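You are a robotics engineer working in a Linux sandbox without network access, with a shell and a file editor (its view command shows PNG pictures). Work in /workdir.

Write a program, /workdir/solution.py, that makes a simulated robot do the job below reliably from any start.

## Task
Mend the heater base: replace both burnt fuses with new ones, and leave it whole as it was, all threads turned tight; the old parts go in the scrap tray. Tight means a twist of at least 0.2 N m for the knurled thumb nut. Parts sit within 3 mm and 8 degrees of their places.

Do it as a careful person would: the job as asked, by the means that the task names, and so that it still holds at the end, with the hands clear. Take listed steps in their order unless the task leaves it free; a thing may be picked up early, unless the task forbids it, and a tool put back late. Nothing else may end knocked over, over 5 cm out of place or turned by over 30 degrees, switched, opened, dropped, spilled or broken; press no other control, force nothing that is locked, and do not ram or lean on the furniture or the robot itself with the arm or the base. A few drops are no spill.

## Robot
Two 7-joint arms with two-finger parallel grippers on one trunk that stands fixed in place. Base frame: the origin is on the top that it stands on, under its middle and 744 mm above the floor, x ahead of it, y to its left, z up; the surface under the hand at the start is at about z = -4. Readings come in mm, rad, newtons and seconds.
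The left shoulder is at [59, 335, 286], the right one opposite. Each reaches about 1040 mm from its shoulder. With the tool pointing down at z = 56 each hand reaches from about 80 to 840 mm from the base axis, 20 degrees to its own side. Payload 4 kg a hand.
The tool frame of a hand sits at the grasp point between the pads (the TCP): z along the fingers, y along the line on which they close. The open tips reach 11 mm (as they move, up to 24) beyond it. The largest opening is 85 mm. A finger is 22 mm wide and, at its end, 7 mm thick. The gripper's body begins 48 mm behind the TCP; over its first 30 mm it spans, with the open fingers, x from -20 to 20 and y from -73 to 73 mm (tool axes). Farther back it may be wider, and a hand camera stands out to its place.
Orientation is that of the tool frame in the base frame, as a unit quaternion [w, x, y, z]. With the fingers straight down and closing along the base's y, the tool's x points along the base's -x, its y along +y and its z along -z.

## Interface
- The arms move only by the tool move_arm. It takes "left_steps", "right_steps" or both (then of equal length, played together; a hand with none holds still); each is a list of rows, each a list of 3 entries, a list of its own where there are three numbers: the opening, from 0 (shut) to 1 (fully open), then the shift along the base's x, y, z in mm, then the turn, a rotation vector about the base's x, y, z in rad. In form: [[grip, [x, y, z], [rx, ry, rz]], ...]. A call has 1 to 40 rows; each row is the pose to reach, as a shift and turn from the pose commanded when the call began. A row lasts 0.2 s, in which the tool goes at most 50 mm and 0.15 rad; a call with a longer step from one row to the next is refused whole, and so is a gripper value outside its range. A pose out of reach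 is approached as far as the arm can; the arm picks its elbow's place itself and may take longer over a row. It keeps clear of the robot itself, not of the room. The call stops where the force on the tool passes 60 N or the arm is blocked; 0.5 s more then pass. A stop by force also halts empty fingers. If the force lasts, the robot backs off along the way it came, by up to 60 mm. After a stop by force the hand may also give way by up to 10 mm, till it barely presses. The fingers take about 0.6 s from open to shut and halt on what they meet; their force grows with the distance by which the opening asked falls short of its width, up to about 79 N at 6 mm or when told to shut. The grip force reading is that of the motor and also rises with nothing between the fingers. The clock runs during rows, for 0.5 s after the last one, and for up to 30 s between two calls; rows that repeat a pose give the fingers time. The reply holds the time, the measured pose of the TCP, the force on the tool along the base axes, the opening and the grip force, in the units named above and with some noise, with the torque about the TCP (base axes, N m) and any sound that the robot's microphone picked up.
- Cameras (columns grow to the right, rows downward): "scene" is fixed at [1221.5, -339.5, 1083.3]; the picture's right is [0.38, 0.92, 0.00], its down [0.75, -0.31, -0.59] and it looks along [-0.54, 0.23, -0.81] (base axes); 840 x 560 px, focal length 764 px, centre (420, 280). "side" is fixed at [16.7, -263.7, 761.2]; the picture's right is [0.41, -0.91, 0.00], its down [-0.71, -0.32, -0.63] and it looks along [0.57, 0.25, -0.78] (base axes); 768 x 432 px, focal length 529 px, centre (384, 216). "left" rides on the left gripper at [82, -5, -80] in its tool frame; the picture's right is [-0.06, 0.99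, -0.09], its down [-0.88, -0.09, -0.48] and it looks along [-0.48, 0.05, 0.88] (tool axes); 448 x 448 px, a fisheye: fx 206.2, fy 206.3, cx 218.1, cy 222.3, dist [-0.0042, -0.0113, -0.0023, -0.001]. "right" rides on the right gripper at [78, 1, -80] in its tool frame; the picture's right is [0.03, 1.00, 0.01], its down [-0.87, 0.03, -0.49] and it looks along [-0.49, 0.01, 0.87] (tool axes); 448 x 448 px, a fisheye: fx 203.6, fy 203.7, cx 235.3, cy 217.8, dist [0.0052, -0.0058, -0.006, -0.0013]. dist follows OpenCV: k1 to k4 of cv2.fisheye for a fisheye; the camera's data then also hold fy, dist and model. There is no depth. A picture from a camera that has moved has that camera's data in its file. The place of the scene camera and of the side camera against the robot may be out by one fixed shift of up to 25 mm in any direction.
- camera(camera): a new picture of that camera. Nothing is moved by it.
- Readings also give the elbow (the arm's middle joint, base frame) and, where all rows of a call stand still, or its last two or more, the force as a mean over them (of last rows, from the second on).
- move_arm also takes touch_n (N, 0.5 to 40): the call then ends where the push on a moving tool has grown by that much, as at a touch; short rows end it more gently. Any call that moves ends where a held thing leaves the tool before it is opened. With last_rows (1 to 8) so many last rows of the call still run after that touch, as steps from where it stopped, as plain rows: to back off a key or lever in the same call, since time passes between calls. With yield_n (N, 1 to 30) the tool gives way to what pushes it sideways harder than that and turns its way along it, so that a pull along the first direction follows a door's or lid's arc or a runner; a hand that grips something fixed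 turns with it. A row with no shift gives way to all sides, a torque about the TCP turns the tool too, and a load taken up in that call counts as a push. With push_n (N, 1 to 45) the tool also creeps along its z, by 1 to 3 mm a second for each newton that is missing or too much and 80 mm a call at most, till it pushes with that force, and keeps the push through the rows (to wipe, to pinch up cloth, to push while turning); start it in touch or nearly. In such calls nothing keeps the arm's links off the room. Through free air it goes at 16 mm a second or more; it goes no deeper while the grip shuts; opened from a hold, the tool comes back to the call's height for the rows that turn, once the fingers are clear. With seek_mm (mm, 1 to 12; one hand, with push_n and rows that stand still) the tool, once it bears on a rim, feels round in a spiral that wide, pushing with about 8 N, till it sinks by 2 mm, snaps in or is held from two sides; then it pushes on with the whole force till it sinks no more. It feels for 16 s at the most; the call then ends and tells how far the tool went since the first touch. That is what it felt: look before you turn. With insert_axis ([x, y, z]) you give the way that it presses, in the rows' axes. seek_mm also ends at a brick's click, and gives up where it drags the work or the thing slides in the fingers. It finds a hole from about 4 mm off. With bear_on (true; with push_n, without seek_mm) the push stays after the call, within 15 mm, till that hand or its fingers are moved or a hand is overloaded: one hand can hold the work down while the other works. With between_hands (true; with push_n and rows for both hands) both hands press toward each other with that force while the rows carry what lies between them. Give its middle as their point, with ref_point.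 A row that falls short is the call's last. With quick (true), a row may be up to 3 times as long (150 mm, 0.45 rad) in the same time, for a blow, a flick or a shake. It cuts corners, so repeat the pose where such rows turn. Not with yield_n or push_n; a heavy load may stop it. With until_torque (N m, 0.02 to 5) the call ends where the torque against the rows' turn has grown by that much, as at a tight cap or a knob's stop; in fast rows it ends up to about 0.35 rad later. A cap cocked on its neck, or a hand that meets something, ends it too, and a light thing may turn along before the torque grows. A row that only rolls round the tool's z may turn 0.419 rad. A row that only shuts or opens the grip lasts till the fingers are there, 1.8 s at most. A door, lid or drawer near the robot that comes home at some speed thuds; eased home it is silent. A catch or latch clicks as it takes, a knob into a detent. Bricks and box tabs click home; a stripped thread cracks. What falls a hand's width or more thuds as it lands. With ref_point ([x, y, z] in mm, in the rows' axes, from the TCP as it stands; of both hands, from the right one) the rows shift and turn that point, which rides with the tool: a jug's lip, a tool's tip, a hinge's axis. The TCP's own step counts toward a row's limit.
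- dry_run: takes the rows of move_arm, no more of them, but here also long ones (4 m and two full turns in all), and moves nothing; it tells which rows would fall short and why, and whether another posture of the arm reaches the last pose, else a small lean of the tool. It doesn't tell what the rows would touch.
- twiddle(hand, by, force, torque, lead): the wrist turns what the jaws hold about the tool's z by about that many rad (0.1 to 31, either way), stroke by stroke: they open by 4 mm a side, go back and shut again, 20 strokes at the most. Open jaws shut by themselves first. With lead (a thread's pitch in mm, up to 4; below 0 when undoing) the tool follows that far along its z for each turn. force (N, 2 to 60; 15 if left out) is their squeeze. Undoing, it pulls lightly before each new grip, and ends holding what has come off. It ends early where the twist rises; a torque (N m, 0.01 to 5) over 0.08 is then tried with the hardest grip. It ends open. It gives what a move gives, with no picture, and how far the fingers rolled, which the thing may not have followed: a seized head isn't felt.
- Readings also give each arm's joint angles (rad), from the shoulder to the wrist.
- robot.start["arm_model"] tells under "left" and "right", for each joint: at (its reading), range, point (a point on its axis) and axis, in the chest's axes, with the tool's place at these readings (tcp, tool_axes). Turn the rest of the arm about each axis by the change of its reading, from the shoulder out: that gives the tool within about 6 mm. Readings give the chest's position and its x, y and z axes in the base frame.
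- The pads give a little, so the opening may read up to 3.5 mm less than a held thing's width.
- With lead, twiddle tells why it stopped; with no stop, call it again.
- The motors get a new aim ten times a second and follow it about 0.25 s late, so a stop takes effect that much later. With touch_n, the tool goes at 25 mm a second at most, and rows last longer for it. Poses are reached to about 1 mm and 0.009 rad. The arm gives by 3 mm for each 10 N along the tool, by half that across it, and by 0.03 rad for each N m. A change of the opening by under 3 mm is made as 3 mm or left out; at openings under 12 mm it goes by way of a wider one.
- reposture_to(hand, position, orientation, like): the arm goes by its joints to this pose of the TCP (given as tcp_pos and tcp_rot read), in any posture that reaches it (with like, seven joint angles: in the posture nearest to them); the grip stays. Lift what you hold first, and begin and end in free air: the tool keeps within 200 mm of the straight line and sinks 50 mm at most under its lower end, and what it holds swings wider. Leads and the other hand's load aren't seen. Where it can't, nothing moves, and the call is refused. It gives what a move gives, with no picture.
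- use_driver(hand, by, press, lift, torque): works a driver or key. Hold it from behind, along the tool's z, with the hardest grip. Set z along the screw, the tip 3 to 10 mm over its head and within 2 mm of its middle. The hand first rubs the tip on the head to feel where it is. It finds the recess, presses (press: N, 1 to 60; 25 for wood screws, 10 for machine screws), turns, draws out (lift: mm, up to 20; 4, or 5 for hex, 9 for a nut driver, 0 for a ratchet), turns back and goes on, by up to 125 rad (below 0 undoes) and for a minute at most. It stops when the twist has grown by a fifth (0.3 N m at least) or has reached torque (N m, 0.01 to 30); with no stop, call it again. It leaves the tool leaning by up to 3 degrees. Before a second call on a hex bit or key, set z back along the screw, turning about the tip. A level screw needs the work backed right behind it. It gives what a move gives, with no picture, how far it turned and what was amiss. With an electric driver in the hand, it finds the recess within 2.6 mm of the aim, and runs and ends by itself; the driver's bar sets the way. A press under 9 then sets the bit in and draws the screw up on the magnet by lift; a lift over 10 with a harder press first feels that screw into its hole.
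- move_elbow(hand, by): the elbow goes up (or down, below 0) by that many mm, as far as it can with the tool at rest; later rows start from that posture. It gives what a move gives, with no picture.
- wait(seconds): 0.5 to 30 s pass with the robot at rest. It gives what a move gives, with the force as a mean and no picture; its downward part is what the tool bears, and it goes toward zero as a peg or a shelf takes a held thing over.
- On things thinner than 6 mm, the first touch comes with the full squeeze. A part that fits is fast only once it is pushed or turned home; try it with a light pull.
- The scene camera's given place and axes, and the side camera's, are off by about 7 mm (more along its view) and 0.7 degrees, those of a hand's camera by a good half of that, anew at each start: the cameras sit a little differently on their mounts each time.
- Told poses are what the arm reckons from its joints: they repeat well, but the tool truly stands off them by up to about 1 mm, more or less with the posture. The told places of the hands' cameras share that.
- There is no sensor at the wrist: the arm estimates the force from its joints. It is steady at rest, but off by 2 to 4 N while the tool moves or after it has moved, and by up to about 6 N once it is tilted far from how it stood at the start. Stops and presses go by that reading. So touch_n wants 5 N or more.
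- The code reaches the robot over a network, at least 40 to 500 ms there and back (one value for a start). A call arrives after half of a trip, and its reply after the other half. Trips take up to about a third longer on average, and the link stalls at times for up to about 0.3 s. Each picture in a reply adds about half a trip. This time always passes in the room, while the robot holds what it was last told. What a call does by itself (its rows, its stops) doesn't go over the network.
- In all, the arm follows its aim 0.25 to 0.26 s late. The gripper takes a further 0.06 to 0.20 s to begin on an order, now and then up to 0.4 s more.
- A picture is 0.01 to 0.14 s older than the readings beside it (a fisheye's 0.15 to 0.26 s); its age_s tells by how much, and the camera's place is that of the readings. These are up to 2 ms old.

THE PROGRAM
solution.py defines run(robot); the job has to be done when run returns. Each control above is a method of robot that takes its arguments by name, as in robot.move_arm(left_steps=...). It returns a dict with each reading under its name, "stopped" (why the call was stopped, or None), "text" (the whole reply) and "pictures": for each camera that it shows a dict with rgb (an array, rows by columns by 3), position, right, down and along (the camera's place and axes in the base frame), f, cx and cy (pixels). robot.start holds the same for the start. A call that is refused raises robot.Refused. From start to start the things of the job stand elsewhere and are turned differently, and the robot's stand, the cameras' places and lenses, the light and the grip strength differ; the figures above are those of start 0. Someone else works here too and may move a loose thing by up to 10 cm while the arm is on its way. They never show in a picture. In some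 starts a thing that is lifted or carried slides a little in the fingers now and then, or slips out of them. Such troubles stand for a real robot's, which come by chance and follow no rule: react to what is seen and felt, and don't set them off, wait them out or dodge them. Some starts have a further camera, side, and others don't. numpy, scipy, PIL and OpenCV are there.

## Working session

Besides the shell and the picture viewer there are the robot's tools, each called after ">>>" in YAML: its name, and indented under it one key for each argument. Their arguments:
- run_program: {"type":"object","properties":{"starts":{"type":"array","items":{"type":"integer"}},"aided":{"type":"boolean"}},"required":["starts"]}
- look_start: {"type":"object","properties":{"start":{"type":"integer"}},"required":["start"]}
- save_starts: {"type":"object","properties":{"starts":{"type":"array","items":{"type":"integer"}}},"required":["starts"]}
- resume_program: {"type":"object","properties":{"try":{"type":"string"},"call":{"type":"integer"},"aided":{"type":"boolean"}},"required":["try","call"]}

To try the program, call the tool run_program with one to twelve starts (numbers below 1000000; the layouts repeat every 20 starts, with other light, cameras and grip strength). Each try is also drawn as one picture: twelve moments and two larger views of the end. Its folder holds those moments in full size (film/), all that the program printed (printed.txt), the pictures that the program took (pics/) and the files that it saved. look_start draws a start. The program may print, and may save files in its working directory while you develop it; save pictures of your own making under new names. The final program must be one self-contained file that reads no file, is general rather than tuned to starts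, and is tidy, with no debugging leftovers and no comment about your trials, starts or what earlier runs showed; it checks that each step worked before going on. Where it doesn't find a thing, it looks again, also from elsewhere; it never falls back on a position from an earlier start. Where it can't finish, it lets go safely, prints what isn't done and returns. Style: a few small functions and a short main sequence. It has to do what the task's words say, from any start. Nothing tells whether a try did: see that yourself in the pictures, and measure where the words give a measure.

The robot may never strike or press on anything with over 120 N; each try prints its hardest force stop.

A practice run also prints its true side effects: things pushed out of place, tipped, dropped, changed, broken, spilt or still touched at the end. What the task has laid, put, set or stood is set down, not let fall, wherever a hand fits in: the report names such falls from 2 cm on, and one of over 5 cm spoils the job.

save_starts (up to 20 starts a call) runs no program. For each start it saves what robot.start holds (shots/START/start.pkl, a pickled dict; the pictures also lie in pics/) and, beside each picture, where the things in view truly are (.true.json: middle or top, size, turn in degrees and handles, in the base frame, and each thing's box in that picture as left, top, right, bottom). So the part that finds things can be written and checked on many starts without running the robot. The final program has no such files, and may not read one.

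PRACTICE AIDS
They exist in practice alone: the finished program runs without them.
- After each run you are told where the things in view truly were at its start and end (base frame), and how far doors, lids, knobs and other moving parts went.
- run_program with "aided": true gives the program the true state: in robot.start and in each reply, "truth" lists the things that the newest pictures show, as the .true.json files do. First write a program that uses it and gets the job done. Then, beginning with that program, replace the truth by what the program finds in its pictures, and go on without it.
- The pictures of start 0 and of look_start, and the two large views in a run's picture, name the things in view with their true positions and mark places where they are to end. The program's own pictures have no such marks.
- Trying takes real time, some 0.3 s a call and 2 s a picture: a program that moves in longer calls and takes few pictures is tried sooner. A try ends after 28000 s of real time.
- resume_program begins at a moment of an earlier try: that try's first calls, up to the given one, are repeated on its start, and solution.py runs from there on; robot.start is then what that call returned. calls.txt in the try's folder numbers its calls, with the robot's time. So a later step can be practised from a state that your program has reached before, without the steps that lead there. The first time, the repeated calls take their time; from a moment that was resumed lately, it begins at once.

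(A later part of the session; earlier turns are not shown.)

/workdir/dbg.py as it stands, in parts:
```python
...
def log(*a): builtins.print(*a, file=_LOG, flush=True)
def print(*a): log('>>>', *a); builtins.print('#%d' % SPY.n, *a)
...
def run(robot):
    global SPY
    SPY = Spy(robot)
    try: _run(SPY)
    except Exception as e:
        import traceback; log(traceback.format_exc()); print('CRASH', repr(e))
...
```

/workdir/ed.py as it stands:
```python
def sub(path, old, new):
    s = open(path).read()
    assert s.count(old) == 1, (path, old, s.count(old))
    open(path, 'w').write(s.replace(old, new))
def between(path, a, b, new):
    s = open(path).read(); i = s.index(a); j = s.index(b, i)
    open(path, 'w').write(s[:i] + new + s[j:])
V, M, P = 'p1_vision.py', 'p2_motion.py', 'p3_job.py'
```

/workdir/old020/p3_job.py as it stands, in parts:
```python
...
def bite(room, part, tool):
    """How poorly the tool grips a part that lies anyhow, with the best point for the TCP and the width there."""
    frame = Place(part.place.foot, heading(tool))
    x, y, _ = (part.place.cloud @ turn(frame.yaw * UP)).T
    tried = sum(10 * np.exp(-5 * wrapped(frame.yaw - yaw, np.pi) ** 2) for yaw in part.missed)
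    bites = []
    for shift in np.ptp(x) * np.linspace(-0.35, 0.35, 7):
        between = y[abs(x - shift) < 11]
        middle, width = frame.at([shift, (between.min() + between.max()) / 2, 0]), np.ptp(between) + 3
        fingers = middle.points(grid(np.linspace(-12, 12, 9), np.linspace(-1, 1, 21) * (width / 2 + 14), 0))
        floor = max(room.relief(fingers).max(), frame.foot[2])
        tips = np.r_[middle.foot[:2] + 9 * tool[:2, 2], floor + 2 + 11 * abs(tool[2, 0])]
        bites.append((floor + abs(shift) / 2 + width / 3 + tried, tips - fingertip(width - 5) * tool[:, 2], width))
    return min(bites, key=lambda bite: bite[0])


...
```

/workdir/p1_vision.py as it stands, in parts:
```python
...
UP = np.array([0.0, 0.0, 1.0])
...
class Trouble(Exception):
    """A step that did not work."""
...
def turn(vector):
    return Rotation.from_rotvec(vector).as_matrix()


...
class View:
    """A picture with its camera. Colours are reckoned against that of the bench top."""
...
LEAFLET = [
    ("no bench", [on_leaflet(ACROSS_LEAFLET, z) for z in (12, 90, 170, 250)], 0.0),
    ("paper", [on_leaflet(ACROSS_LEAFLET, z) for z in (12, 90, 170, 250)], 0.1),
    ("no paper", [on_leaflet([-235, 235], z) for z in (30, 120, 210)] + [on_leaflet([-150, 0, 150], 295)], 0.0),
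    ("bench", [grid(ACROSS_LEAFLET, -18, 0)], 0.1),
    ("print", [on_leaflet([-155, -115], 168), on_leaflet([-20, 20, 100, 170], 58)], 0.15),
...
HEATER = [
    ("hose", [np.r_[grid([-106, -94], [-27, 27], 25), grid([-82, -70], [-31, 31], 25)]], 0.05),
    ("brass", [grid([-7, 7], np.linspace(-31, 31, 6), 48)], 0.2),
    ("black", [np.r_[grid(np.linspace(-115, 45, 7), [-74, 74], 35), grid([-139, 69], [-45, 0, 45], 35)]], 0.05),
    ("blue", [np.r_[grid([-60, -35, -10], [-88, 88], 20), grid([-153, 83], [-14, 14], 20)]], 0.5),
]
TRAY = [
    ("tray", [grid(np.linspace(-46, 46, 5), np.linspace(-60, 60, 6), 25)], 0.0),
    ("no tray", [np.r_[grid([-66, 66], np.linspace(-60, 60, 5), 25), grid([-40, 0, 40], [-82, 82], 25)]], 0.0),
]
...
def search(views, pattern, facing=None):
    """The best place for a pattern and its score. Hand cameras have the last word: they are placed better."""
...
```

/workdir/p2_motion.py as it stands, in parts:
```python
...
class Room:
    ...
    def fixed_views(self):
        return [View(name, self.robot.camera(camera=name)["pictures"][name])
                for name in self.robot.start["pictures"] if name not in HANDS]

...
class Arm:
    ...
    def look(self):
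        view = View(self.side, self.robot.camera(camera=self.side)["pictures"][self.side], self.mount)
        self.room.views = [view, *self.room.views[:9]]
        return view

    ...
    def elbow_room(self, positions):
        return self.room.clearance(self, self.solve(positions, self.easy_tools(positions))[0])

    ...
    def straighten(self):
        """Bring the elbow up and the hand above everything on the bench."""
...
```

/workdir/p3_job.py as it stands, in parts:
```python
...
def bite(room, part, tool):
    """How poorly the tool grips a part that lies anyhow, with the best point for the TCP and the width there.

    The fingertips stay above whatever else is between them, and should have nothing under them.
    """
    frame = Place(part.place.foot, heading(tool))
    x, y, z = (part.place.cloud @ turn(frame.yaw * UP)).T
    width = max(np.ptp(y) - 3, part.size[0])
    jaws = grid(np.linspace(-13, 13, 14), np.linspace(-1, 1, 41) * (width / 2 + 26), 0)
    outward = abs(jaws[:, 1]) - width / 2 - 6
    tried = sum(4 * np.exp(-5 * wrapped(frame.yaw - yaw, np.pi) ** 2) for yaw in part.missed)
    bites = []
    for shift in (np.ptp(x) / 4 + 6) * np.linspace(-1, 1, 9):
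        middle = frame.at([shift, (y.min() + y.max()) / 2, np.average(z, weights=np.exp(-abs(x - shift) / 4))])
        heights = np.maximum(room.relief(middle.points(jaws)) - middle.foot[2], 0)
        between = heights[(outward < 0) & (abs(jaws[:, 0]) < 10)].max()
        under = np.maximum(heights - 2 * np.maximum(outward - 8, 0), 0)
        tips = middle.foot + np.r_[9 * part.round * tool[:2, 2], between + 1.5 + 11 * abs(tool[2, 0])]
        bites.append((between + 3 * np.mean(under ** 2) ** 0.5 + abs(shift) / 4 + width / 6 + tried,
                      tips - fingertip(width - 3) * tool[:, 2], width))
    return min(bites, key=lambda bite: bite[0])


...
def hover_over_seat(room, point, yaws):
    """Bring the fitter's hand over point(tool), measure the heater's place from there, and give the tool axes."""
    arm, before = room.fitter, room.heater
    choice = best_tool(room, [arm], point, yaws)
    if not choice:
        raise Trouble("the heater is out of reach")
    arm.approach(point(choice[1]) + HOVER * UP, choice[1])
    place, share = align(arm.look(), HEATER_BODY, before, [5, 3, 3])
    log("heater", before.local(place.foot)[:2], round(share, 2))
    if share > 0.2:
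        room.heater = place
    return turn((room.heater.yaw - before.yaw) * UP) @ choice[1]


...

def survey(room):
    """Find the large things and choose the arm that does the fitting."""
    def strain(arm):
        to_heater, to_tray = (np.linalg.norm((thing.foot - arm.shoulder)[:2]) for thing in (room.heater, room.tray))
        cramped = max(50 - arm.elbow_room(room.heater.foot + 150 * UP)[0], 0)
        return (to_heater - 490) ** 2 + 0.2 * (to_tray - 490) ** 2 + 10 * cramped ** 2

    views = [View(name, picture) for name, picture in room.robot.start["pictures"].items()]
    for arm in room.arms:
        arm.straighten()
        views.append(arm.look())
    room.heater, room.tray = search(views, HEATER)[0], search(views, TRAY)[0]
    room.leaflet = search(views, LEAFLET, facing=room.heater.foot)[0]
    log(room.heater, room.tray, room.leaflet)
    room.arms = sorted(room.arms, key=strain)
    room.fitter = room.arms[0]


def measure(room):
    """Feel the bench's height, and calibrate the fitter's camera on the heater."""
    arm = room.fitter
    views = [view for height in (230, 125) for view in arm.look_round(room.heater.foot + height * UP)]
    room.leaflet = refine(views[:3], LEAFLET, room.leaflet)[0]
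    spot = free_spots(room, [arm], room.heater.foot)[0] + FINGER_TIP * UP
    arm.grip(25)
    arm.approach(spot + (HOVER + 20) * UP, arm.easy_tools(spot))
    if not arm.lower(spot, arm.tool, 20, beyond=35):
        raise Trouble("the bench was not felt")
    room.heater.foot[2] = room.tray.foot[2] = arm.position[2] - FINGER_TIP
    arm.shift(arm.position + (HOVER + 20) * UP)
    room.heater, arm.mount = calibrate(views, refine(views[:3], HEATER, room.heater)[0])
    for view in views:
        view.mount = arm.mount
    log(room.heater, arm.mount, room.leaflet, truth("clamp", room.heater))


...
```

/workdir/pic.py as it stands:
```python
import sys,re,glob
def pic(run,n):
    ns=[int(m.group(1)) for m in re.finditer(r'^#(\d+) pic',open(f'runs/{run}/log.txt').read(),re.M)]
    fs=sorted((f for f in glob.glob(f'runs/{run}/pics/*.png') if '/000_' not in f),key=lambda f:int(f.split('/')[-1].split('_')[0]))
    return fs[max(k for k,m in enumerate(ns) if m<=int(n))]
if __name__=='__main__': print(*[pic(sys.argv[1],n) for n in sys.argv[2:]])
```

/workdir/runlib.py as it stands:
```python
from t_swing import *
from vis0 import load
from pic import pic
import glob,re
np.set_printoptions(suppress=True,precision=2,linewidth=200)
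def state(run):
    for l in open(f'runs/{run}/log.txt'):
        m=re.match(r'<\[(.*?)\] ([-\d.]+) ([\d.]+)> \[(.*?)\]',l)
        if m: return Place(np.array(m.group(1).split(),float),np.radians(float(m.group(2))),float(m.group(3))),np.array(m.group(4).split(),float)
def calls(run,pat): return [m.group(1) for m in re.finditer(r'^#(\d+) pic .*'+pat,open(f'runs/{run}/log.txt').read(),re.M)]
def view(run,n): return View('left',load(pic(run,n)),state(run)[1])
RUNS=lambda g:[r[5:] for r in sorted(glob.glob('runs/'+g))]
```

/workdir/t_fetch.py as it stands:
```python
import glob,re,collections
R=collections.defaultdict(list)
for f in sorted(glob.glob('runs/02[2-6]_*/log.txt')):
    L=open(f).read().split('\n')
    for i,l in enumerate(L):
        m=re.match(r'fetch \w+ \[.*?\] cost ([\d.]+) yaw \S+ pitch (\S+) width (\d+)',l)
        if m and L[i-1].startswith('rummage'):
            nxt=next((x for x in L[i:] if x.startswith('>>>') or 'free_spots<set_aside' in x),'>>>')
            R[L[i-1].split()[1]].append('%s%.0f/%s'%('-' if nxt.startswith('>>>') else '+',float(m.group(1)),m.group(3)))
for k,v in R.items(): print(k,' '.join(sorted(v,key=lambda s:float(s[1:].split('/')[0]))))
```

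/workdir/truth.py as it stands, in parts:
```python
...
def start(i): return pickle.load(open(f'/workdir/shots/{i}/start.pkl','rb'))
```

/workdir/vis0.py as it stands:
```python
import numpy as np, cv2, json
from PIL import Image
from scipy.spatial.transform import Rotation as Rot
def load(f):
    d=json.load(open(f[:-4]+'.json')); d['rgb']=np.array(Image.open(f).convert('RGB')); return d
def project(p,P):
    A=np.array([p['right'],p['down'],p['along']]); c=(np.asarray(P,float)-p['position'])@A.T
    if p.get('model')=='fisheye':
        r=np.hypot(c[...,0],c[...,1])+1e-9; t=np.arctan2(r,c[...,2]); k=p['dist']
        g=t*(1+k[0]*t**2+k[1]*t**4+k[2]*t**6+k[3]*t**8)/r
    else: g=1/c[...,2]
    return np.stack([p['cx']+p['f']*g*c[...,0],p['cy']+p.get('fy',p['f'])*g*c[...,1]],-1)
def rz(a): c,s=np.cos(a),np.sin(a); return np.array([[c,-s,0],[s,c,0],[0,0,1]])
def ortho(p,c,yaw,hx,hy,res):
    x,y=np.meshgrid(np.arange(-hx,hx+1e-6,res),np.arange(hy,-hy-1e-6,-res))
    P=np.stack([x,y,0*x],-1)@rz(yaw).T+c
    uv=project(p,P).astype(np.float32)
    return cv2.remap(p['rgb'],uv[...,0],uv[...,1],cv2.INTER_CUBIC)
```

```bash
cd /workdir && sed -i "s/'set_aside' in x and 'release' in x/'free_spots<set_aside' in x/" t_fetch.py && python3 t_fetch.py | grep -v "^burnt" | cut -c1-330; grep -h "^heater \[" runs/02[0-6]_*/log.txt runs/018_*/log.txt | awk '{print $NF}' | sort -n | uniq -c | head -22 | awk '{printf "%s:%s ", $2, $1}'; echo; grep -l -E "^heater \[.* 0\.[0-3][0-9]?$" runs/02[0-6]_*/log.txt runs/018_*/log.txt
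```

```text
clamp -4/27 +4/25 +4/25 +4/25 +5/25 +5/28 +6/26 +7/25 +8/33 +8/25 +9/28 +9/25 -11/61 +12/39 -16/25 -16/78 -17/76 -19/34 -21/77 -21/77 -23/25 -26/47 -26/64 -28/25 -28/45 -28/64 +28/81 -29/56 -33/62 -34/25 -34/35 -36/62 -37/55
new +4/24 +4/27 -5/18 +5/18 +8/22 +10/18 +13/18 +15/20 +17/26 +20/18 -24/24 -29/23 -30/22 -32/42 -33/23 -36/26 -39/26 -40/23 -43/23 -47/30 -48/25 -50/31 -51/23 -51/44 -52/25 -54/30
thumb +4/26 +4/26 +4/26 +5/26 +7/26 +7/26 +7/26 +7/26 +10/26 +10/26 +13/26 -13/26 -14/26 -18/26 -26/26 -27/26 -27/26 -28/26 -28/26 -31/26 -31/26 -32/26 -33/26 -33/26 -34/26 -34/26 -34/26 -35/26 -36/26 -36/26 -36/26 -38/26 -38/26 -38/26 -38/26 -40/26 -41/26 -41/26 -42/26 -57/26 -98/26
0.0:4 0.01:3 0.08:1 0.1:7 0.11:3 0.12:3 0.13:1 0.14:1 0.39:1 0.4:1 0.47:1 0.48:1 0.49:2 0.5:1 0.51:1 0.52:10 0.53:2 0.54:4 0.55:5 0.56:8 0.57:9 0.58:7 
runs/022_start57/log.txt
runs/023_start117/log.txt
runs/026_start112/log.txt
```

```bash
cd /workdir && grep -h "^heater \[" runs/022_start57/log.txt | awk '{printf "%s ", $NF}'; cat > t_scores.py <<'E'
import os
os.environ['OMP_NUM_THREADS']=os.environ['OPENBLAS_NUM_THREADS']='1'
from runlib import *
cv2.setNumThreads(1)
def one(run):
    nm=lambda f:f.split('_')[-1][:-4]
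    fs=glob.glob(f'runs/{run}/pics/000_*.png')+[pic(run,n) for n in calls(run,'')[:2]]
    views=[View(nm(f),load(f)) for f in fs]
    (h,a),(t,b)=search(views,HEATER),search(views,TRAY); c=search(views,LEAFLET,facing=h.foot)[1]
    return '%s(%d) %.1f %.1f %.1f;'%(run[9:],len(fs),a,b,c)
import multiprocessing as mp
with mp.Pool(os.cpu_count()) as P: print(*P.map(one,RUNS('020_*')+RUNS('023_*')+RUNS('026_*')+RUNS('018_start7*')))
E
timeout 500 python3 t_scores.py
```

```text
0.51 0.71 0.7 0.68 0.69 0.39 0.4 80(6) 2.0 4.1 1.4; 81(6) 1.2 2.2 1.8; 82(6) 2.3 3.3 1.7; 83(6) 2.4 3.0 1.6; 84(6) 1.4 3.3 1.7; 85(6) 2.3 3.6 1.0; 86(6) 1.7 4.0 1.0; 87(6) 3.0 3.7 1.6; 88(6) 2.5 2.5 1.0; 89(6) 1.8 3.4 1.3; 90(6) 2.5 3.8 1.9; 91(6) 2.2 3.5 1.5; 104(6) 1.4 3.8 1.7; 107(6) 3.0 3.0 1.4; 113(6) 1.7 3.3 1.6; 114(6) 1.1 3.5 1.9; 116(6) 1.9 2.9 1.4; 117(6) 2.9 4.1 1.2; 118(6) 2.7 3.3 1.5; 119(6) 2.1 3.7 1.5; 100(6) 1.2 3.9 1.4; 103(6) 2.9 1.7 1.6; 111(6) 2.1 3.8 1.7; 112(6) 3.0 4.0 1.4; 119(6) 2.1 3.7 1.5; 70(6) 1.2 2.4 1.6; 71(6) 2.2 2.0 1.8; 72(6) 3.0 4.2 1.8; 74(6) 1.0 3.7 1.5; 75(6) 1.7 3.3 1.5; 77(6) 2.2 3.9 1.2; 79(6) 1.9 3.9 1.4;
```

```bash
cd /workdir && cat > tmp_e.py <<'E'
from ed import *
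sub(P,"width / 6 + tried","width / 3 + tried")
sub(P,"""    if share > 0.2:
        room.heater = place
    return turn((room.heater.yaw - before.yaw) * UP) @ choice[1]
""","""    if share < 0.2:
        raise Trouble("the heater is not seen in its place")
    room.heater = place
    return turn((place.yaw - before.yaw) * UP) @ choice[1]
""")
between(P,"def survey(","def measure(",'''def survey(room):
    """Find the large things; each further look is taken with the hands turned another way."""
    views = [View(name, picture) for name, picture in room.robot.start["pictures"].items()]
    for _ in range(4):
        for arm in room.arms:
            arm.straighten()
            views.append(arm.look())
        (room.heater, heater_score), (room.tray, tray_score) = search(views, HEATER), search(views, TRAY)
        room.leaflet, leaflet_score = search(views, LEAFLET, facing=room.heater.foot)
        log(room.heater, room.tray, room.leaflet)
        if min(heater_score, tray_score, leaflet_score) > 0.5:
            return
        views += room.fixed_views()
    raise Trouble("the heater, the scrap tray or the leaflet is not found")


def choose_fitter(room):
    """Put the arm first that works at the heater and the tray with more ease: it does the fitting."""
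    def strain(arm):
        to_heater, to_tray = (np.linalg.norm((thing.foot - arm.shoulder)[:2]) for thing in (room.heater, room.tray))
        cramped = max(50 - arm.elbow_room(room.heater.foot + 150 * UP)[0], 0)
        return (to_heater - 490) ** 2 + 0.2 * (to_tray - 490) ** 2 + 10 * cramped ** 2

    room.arms = sorted(room.arms, key=strain)
    room.fitter = room.arms[0]


''')
sub(P,"        survey(room)\n","        survey(room)\n        choose_fitter(room)\n")
E
python3 tmp_e.py && rm tmp_e.py; ls shots/*/pics/*side.png | wc -l; sed -i "s/    return '%s(%d).*/    v2=[v for v,f in zip(views,fs) if nm(f)!='side']; (h2,a),(t2,b)=search(v2,HEATER),search(v2,TRAY); l=search(views,LEAFLET,facing=h.foot)[0]; l2,c=search(v2,LEAFLET,facing=h.foot)\n    return '%s %.1f %.0f %.0f %.0f;'%(run[9:],min(a,b,c),h.distance(h2),t.distance(t2),l.distance(l2))/" t_scores.py; timeout 550 python3 t_scores.py
```

```text
40
80 1.3 0 0 7; 81 1.0 0 0 0; 82 1.3 0 0 19; 83 1.2 0 0 0; 84 1.1 0 0 0; 85 0.8 0 0 8; 86 1.0 0 0 0; 87 1.3 0 0 24; 88 0.6 0 0 8; 89 0.7 0 0 15; 90 1.4 0 0 7; 91 1.1 0 0 35; 104 1.0 0 0 2; 107 1.1 0 0 0; 113 1.1 0 0 20; 114 0.7 0 0 0; 116 1.0 0 0 0; 117 1.1 0 0 0; 118 1.1 0 0 0; 119 1.5 0 0 0; 100 1.1 0 1 3; 103 1.0 0 3 0; 111 1.4 0 0 0; 112 1.2 0 0 0; 119 1.5 0 0 0; 70 1.0 0 0 0; 71 1.2 0 0 0; 72 1.4 0 0 0; 74 0.8 0 0 0; 75 1.1 0 0 0; 77 1.0 0 0 0; 79 1.1 0 0 0;
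```

```bash
cd /workdir && ls && wc -l p1_vision.py p2_motion.py p3_job.py dbg.py
```

```text
build.sh
data.py
dbg.py
e1.py
e2.py
e3.py
e4.py
e5.py
e6.py
ed.py
explib.py
old018
old020
old025
p1_vision.py
p2_motion.py
p3_job.py
p3_old.py
pic.py
pics
runlib.py
runs
sheet.py
short.py
shots
solution.py
start0
t_bare.py
t_berth.py
t_berth2.py
t_blob.py
t_cal.py
t_col.py
t_dbg.py
t_dims.py
t_fetch.py
t_glare.py
t_groove.py
t_leaf.py
t_lift.py
t_map.py
t_mock.py
t_mock_extra.py
t_model.py
t_nut.py
t_ortho.py
t_rolls.py
t_route.py
t_scores.py
t_survey.py
t_swing.py
t_sym.py
t_tone.py
t_trap.py
tmp
truth.py
vis0.py
  352 p1_vision.py
  338 p2_motion.py
  622 p3_job.py
   53 dbg.py
 1365 total
```

```bash
cd /workdir && cat p1_vision.py
```

```text
"""Replace both burnt fuses of the heater base and close it up again.

Lengths are in mm and angles in rad. The sizes of the heater's parts are nominal; the scale that
applies is measured. The heater's own frame has its origin on the bench under the stud, x towards
the bend of the tube and y along the clamp bar.
"""
from contextlib import suppress
from dataclasses import dataclass, replace
from itertools import chain, product

import cv2
import numpy as np
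from scipy import ndimage
from scipy.optimize import minimize
from scipy.spatial import ConvexHull
from scipy.spatial.transform import Rotation

UP = np.array([0.0, 0.0, 1.0])
HANDS = ("left", "right")


class Trouble(Exception):
    """A step that did not work."""


class NoWay(Trouble):
    """A move that the arm can't make."""


# ---------------------------------------------------------------- geometry

def turn(vector):
    return Rotation.from_rotvec(vector).as_matrix()


def wrapped(angle, period=2 * np.pi):
    return (angle + period / 2) % period - period / 2


def grid(xs, ys, zs):
    return np.stack(np.meshgrid(xs, ys, zs, indexing="ij"), -1).reshape(-1, 3).astype(float)


def field(cell):
    """Rows and columns of points on the bench, over all that the arms reach."""
    xs, ys = np.arange(-200, 1100, cell), np.arange(-900, 900, cell)
    return grid(xs, ys, 0).reshape(len(xs), len(ys), 3)


def circle(radius, z, count=24):
    angles = np.arange(count) * 2 * np.pi / count
    return np.c_[radius * np.cos(angles), radius * np.sin(angles), np.full(count, z)]


@dataclass
class Place:
    """Where a thing stands: the middle of its foot, its turn, its scale, and points of it as seen round its middle."""
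    foot: np.ndarray
    yaw: float = 0.0
    scale: float = 1.0
    cloud: np.ndarray = None

    def points(self, local):
        return self.scale * np.asarray(local, float) @ turn(self.yaw * UP).T + self.foot

    def local(self, points):
        return (points - self.foot) @ turn(self.yaw * UP) / self.scale

    def at(self, local):
        return replace(self, foot=self.points(local))

    def distance(self, other):
        return np.linalg.norm((other.foot - self.foot)[:2])


# ---------------------------------------------------------------- pictures

def ramp(values, low, high):
    return np.clip((values - low) / (high - low), 0, 1)


class View:
    """A picture with its camera. Colours are reckoned against that of the bench top."""

    def __init__(self, name, picture, mount=np.zeros(6)):
        self.on_hand = name in HANDS
        self.mount = mount
        self.colours = {}
        self.position = np.array(picture["position"], float)
        self.axes = np.array([picture[key] for key in ("right", "down", "along")], float)
        self.focal = np.array([picture["f"], picture.get("fy", picture["f"])])
        self.centre = np.array([picture["cx"], picture["cy"]])
        self.fisheye = np.r_[1, picture["dist"]] if picture.get("model") == "fisheye" else None
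        self.rgb = cv2.GaussianBlur(np.float32(picture["rgb"]), (0, 0), 0.7)
        logs = np.log(self.rgb + 8)
        tones = np.dstack([logs[..., 0] - logs[..., 1], logs[..., 2] - logs[..., 1], logs[..., 1]])
        self.low_rows = self.on_hand & (np.arange(len(logs))[:, None] > picture["cy"] + 20)
        self.red, self.blue, self.light = np.moveaxis(tones - self.bench_tone(tones), 2, 0).copy()

    def bench_tone(self, tones):
        reach = min(450, 1.2 * self.position[2])
        steps = np.linspace(-reach, reach, 70)
        spots = grid(steps, steps, 0) + ([*self.position[:2], 0] if self.on_hand else [400, 0, 0])
        seen = np.stack([self.sample(tones[..., k], spots) for k in range(3)], 1)
        green = seen[(seen[:, 0] < -0.08) & (seen[:, 0] > -0.55) & (seen[:, 1] < 0.16) & (seen[:, 2] > 4)]
        return np.float32(np.median(green, 0) if len(green) > 20 else [-0.23, -0.1, 4.8])

    def project(self, points, mount=None):
        """Pixels of points; those outside the field of view get a pixel off the picture."""
        mount = self.mount if mount is None else mount
        rays = ((points - self.position) @ self.axes.T + mount[:3]) @ turn(mount[3:]).T
        across = np.hypot(rays[..., 0], rays[..., 1]) + 1e-9
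        angle = np.arctan2(across, rays[..., 2])
        bent = np.tan(angle) if self.fisheye is None else angle * np.polyval(self.fisheye[::-1], angle ** 2)
        pixels = self.centre + self.focal * rays[..., :2] * (bent / across)[..., None]
        return np.where((angle < 1.05)[..., None], pixels, -99.0)

    def sample(self, image, points):
        pixels = self.project(points)
        return ndimage.map_coordinates(image, [pixels[..., 1], pixels[..., 0]], order=1)

    def shows(self, stuff, points):
        return self.sample(self.colour(stuff), points)

    def colour(self, name):
        """How much each pixel looks like the named stuff, from 0 to 1."""
        red, blue, light = self.red, self.blue, self.light
        recipes = {
            "bench": lambda: ramp(np.hypot(red, blue), 0.16, 0.1) * ramp(abs(light), 0.9, 0.7),
            "paper": lambda: ramp(red, 0.08, 0.16) * ramp(light, -0.1, 0.2),
            "no paper": lambda: 1 - self.colour("paper"),
            "print": lambda: cv2.dilate(self.colour("black"), np.ones((9, 9))) * self.colour("room"),
            "room": lambda: 1 - cv2.dilate(np.float32(self.low_rows & (red > 0) & (light < -0.6)), np.ones((5, 5))),
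            "no bench": lambda: ramp(red, 0.06, 0.14),
            "black": lambda: ramp(red, 0.05, 0.15) * ramp(light, -0.2, -0.6),
            "white": lambda: ramp(light, -0.1, 0.25) * ramp(red - blue, 0.6, 0.45),
            "hose": lambda: ramp(red, 0.5, 0.7),
            "tray": lambda: ramp(red, 0.6, 0.9),
            "no tray": lambda: ramp(red, 0.9, 0.6),
            "warm": lambda: ramp(red - blue, 0.3, 0.55) * ramp(red, 0.8, 0.65) * ramp(light, -1.2, -0.8),
            "brown": lambda: ramp(abs(red - np.median(red[self.colour("black") > 0.9]) - 0.27), 0.2, 0.14),
            "burnt": lambda: self.colour("brown") * ramp(blue, -0.24, -0.14) * ramp(light, 0, -0.2),
            "brass": lambda: self.colour("warm") * (1 - self.colour("burnt")),
            "blue": lambda: np.maximum(ramp(blue - np.maximum(red, 0), 0.06, 0.2), self.colour("glaring blue")),
            "glaring blue": lambda: ramp(self.rgb[..., 2], 220, 240) * ramp(red, 0.16, 0.08),
        }
        if name not in self.colours:
            self.colours[name] = recipes[name]()
        return self.colours[name]


# ---------------------------------------------------------------- the large things

LEAFLET_HALF, LEAFLET_HEIGHT, LEAFLET_DEPTH, LEAFLET_LEAN = 210, 265, 192, 0.466


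def on_leaflet(xs, z):
    return grid(xs, LEAFLET_LEAN * z, z)


# A pattern lists (stuff, level sets of points that show it, least credit).
ACROSS_LEAFLET = np.linspace(-195, 195, 14)
LEAFLET = [
    ("no bench", [on_leaflet(ACROSS_LEAFLET, z) for z in (12, 90, 170, 250)], 0.0),
    ("paper", [on_leaflet(ACROSS_LEAFLET, z) for z in (12, 90, 170, 250)], 0.1),
    ("no paper", [on_leaflet([-235, 235], z) for z in (30, 120, 210)] + [on_leaflet([-150, 0, 150], 295)], 0.0),
    ("bench", [grid(ACROSS_LEAFLET, -18, 0)], 0.1),
    ("print", [on_leaflet([-155, -115], 168), on_leaflet([-20, 20, 100, 170], 58)], 0.15),
]
HEATER = [
    ("hose", [np.r_[grid([-106, -94], [-27, 27], 25), grid([-82, -70], [-31, 31], 25)]], 0.05),
    ("brass", [grid([-7, 7], np.linspace(-31, 31, 6), 48)], 0.2),
    ("black", [np.r_[grid(np.linspace(-115, 45, 7), [-74, 74], 35), grid([-139, 69], [-45, 0, 45], 35)]], 0.05),
    ("blue", [np.r_[grid([-60, -35, -10], [-88, 88], 20), grid([-153, 83], [-14, 14], 20)]], 0.5),
]
TRAY = [
    ("tray", [grid(np.linspace(-46, 46, 5), np.linspace(-60, 60, 6), 25)], 0.0),
    ("no tray", [np.r_[grid([-66, 66], np.linspace(-60, 60, 5), 25), grid([-40, 0, 40], [-82, 82], 25)]], 0.0),
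]
CELL = 8
FIELD = field(CELL)


def pattern_map(view, pattern, yaws):
    """How well the pattern fits the view, for each turn and each cell of the field."""
    scores = np.ones((len(yaws), *FIELD.shape[:2]), np.float32)
    rows, columns = FIELD.shape[:2]
    for stuff, levels, credit in pattern:
        image, total = view.colour(stuff), np.zeros_like(scores)
        for points in levels:
            flat = np.pad(cv2.blur(view.sample(image, FIELD + points[0, 2] * UP), (2, 2)), 40)
            for k, yaw in enumerate(yaws):
                for i, j, _ in np.rint(points @ turn(yaw * UP).T / CELL).astype(int) + 40:
                    total[k] += flat[i:i + rows, j:j + columns]
        scores *= (credit + total / sum(map(len, levels))) / (1 + credit)
    return scores


def refine(views, pattern, place):
    """The place near the given one at which the pattern fits best, and how well it fits there."""
    clear = [view.colour("room") for view in views]
    images = [[cv2.GaussianBlur(view.colour(stuff), (0, 0), 2) * seen for view, seen in zip(views, clear)]
              for stuff, _, _ in pattern]

    def moved(change):
        scale = np.clip(place.scale + change[3] / 200, 0.88, 1.14)
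        return Place(place.foot + [*change[:2], 0], place.yaw + change[2] / 100, scale)

    def total(layers, points):
        return sum(view.sample(layer, points).sum() for view, layer in zip(views, layers))

    def misfit(change):
        fit = -1.0
        for layers, (_, levels, credit) in zip(images, pattern):
            points = moved(change).points(np.vstack(levels))
            fit *= (credit + total(layers, points) / (total(clear, points) + 0.1 * len(points))) / (1 + credit)
        return fit

    best = minimize(misfit, np.zeros(4), method="Nelder-Mead",
                    options={"initial_simplex": 10 * np.eye(5, 4) - 2, "xatol": 0.3, "fatol": 1e-3})
    return moved(best.x), -best.fun


def search(views, pattern, facing=None):
    """The best place for a pattern and its score. Hand cameras have the last word: they are placed better."""
    yaws = np.radians(np.arange(0, 360, 6))
    maps = [pattern_map(view, pattern, yaws) for view in views]
    total = sum(scores if view.on_hand else 0.2 * scores + 0.8 * ndimage.maximum_filter(scores, (1, 7, 7))
                for view, scores in zip(views, maps))
    if facing is not None:
        ahead = facing - FIELD
        total *= np.sin(yaws[:, None, None] - np.arctan2(ahead[..., 1], ahead[..., 0])) > 0.5
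    best = np.unravel_index(total.argmax(), total.shape)
    near = [view for view, scores in zip(views, maps) if view.on_hand and scores[best] > 0.1]
    return refine(near or views, pattern, Place(FIELD[best[1:]], yaws[best[0]]))[0], total[best]


# ---------------------------------------------------------------- fitting outlines

def trace(view, corners, stuff, reach, mount):
    """Seek the edge of the stuff within reach (pixels) of a convex solid's outline.

    Gives the outline points that have one (as weights on the corners), their outward normals,
    the edge's pixels, and how many points were tried.
    """
    rays = corners - view.position
    ring = ConvexHull(rays[:, :2] / rays[:, 2:]).vertices
    ring = np.r_[ring, ring[0]]
    run_up = np.r_[0, np.linalg.norm(np.diff(corners[ring], axis=0), axis=1).cumsum()]
    stations = np.linspace(0, run_up[-1], int(5 * run_up[-1] ** 0.5), endpoint=False) + 0.7
    weights, ahead = (np.stack([np.interp(stations + lead, run_up, ring == k) for k in range(len(corners))], 1)
                      for lead in (0, 0.05))
    pixels = view.project(weights @ corners, mount)
    normals = (view.project(ahead @ corners, mount) - pixels) @ [[0, 1], [-1, 0]]
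    normals /= np.linalg.norm(normals, axis=1, keepdims=True) + 1e-9
    offsets = np.arange(-reach - 3, reach + 3.1, 0.5)
    spots = np.moveaxis(pixels[:, None] + offsets[:, None] * normals[:, None], 2, 0)[::-1]
    colours = np.stack([ndimage.map_coordinates(view.rgb[..., k], spots, order=1) for k in range(3)], 2)
    slope = np.linalg.norm(ndimage.gaussian_filter1d(colours ** 1.5, 1.2, axis=1, order=1), axis=2)
    likeness = ndimage.map_coordinates(view.colour(stuff), spots, order=1, cval=np.nan)
    drop = np.nan_to_num(likeness[:, :-12] - likeness[:, 12:])
    rows, best = np.arange(len(pixels)), (slope[:, 6:-6] * (drop > 0.4)).argmax(1)
    before, peak, after = (slope[rows, best + k] for k in (5, 6, 7))
    found = (drop[rows, best] > 0.4) & (peak > before) & (peak >= after)
    offset = offsets[best + 6] + 0.25 * (before - after) / np.minimum(before + after - 2 * peak, -1e-6)
    return weights[found], normals[found], (pixels + offset[:, None] * normals)[found], len(pixels)


def fit_outlines(views, model, spread, reaches):
    """Fit the values of a model, which gives (corners, stuff) of solids and the camera's mount, to views.

    The values start from zero and are expected within spread. Gives them, and for each solid the
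    share of its outline that then lies on an edge.
    """
    def gaps(values):
        solids, mount = model(values)
        return [np.concatenate([((view.project(weights @ corners, mount) - pixels) * normals).sum(1)
                                for view, (weights, normals, pixels, _) in zip(views, row)])
                for (corners, _), row in zip(solids, traces)]

    values = np.zeros(len(spread))
    for reach in reaches:
        solids, mount = model(values)
        traces = [[trace(view, corners, stuff, reach, mount) for view in views] for corners, stuff in solids]
        gap, step = np.concatenate(gaps(values)), np.zeros(len(values))
        slopes = np.stack([(np.concatenate(gaps(values + nudge / 100)) - gap) * 100 for nudge in np.diag(spread)], 1)
        for _ in range(20):
            trusted = slopes.T / (1 + ((gap + slopes @ step) * 5 / reach) ** 2)
            step = np.linalg.solve(trusted @ slopes + np.eye(len(step)), -trusted @ gap - values / spread)
        values = values + step * spread
    return values, [(abs(gap) < 1).sum() / sum(t[3] for t in row) for gap, row in zip(gaps(values), traces)]


ROUND = circle(35.5, 40, 32) @ turn(np.pi / 32 * UP)
RIM = ROUND + np.sign(ROUND) * [74.5, 44.6, 0] - [35.2, 0, 0]
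HOSE = np.vstack([circle(7.6, 0, 16)[:, [2, 0, 1]] @ turn(-bend * UP) + centre
                  for bend, centre in ((0, [-112, 27.7, 25.6]), (0, [-82, 28.8, 27]), (0.2, [-61.6, 32.5, 28.3]))])
HEATER_BODY = [(RIM, "black"), (circle(7.8, 30.2) + [29.3, 0, 0], "white"),
               *((piece * [1, side, 1], "hose") for piece in (HOSE[:32], HOSE[16:]) for side in (-1, 1))]
BAR_PLATE = grid([-12.2, 12.2], [-37.6, 37.6], [50, 53])


def calibrate(views, heater):
    """The closed heater's place and scale, and the error in the camera's mount, from views all round it."""
    def moved(values):
        return Place(heater.foot + [*values[:2], 0], heater.yaw + values[2], heater.scale + values[3])

    def model(values):
        bar = Place(np.r_[values[10:12], 0], values[12]).points(BAR_PLATE)
        return [(moved(values).points(points), stuff) for points, stuff in HEATER_BODY + [(bar, "brass")]], values[4:10]

    spread = np.array([8, 8, 0.04, 0.05, 5, 5, 8, 0.008, 0.008, 0.008, 1, 1, 0.03])
    values, shares = fit_outlines(views, model, spread, [14, 10, 8, 5, 3, 3])
    if np.mean(shares) < 0.4:
        raise Trouble("the heater is not seen clearly")
    return moved(values), values[4:10]


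def align(view, solids, place, reaches):
    """The place near the given one at which the solids fit the view, and the share of their outlines that fits."""
    def moved(values):
        return replace(place, foot=place.foot + [*values[:2], 0], yaw=place.yaw + values[2])

    def model(values):
        return [(moved(values).points(points), stuff) for points, stuff in solids], view.mount

    values, shares = fit_outlines([view], model, np.array([5, 5, 0.3]), reaches)
    return moved(values), np.mean(shares)


def cloud_place(points):
    """The middle of points, turned so that x lies the way in which they spread least."""
    across = np.linalg.eigh(np.cov(points[:, :2].T))[1][:, 0]
    return Place(points.mean(0), np.arctan2(across[1], across[0]), cloud=points - points.mean(0))


def patches(view, stuff, height, distance):
    """Patches of the stuff as they would lie at that height: (place, area, share of bench or tray round it).

    What lies on or behind a large thing, whose distance from points is given, is left out.
    """
    spots = field(2.5) + height * UP
    found = view.shows(stuff, spots) > 0.45
    rays = (view.position - spots[found]) / (view.position[2] - height)
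    found[found] = distance(spots[found] + np.geomspace(4, 250, 16)[:, None, None] * rays - 4 * rays).min(0) > 2
    labels, _ = ndimage.label(ndimage.binary_opening(ndimage.binary_closing(found, iterations=2), np.ones((3, 3))))
    for label, window in enumerate(ndimage.find_objects(labels), 1):
        points = spots[window][labels[window] == label]
        if len(points) > 20:
            place = cloud_place(points)
            ring = place.points(circle(np.linalg.norm(points - place.foot, axis=1).max() + 8, 0))
            yield place, len(points) * 2.5 ** 2, (view.shows("bench", ring) + view.shows("tray", ring)).mean()
```

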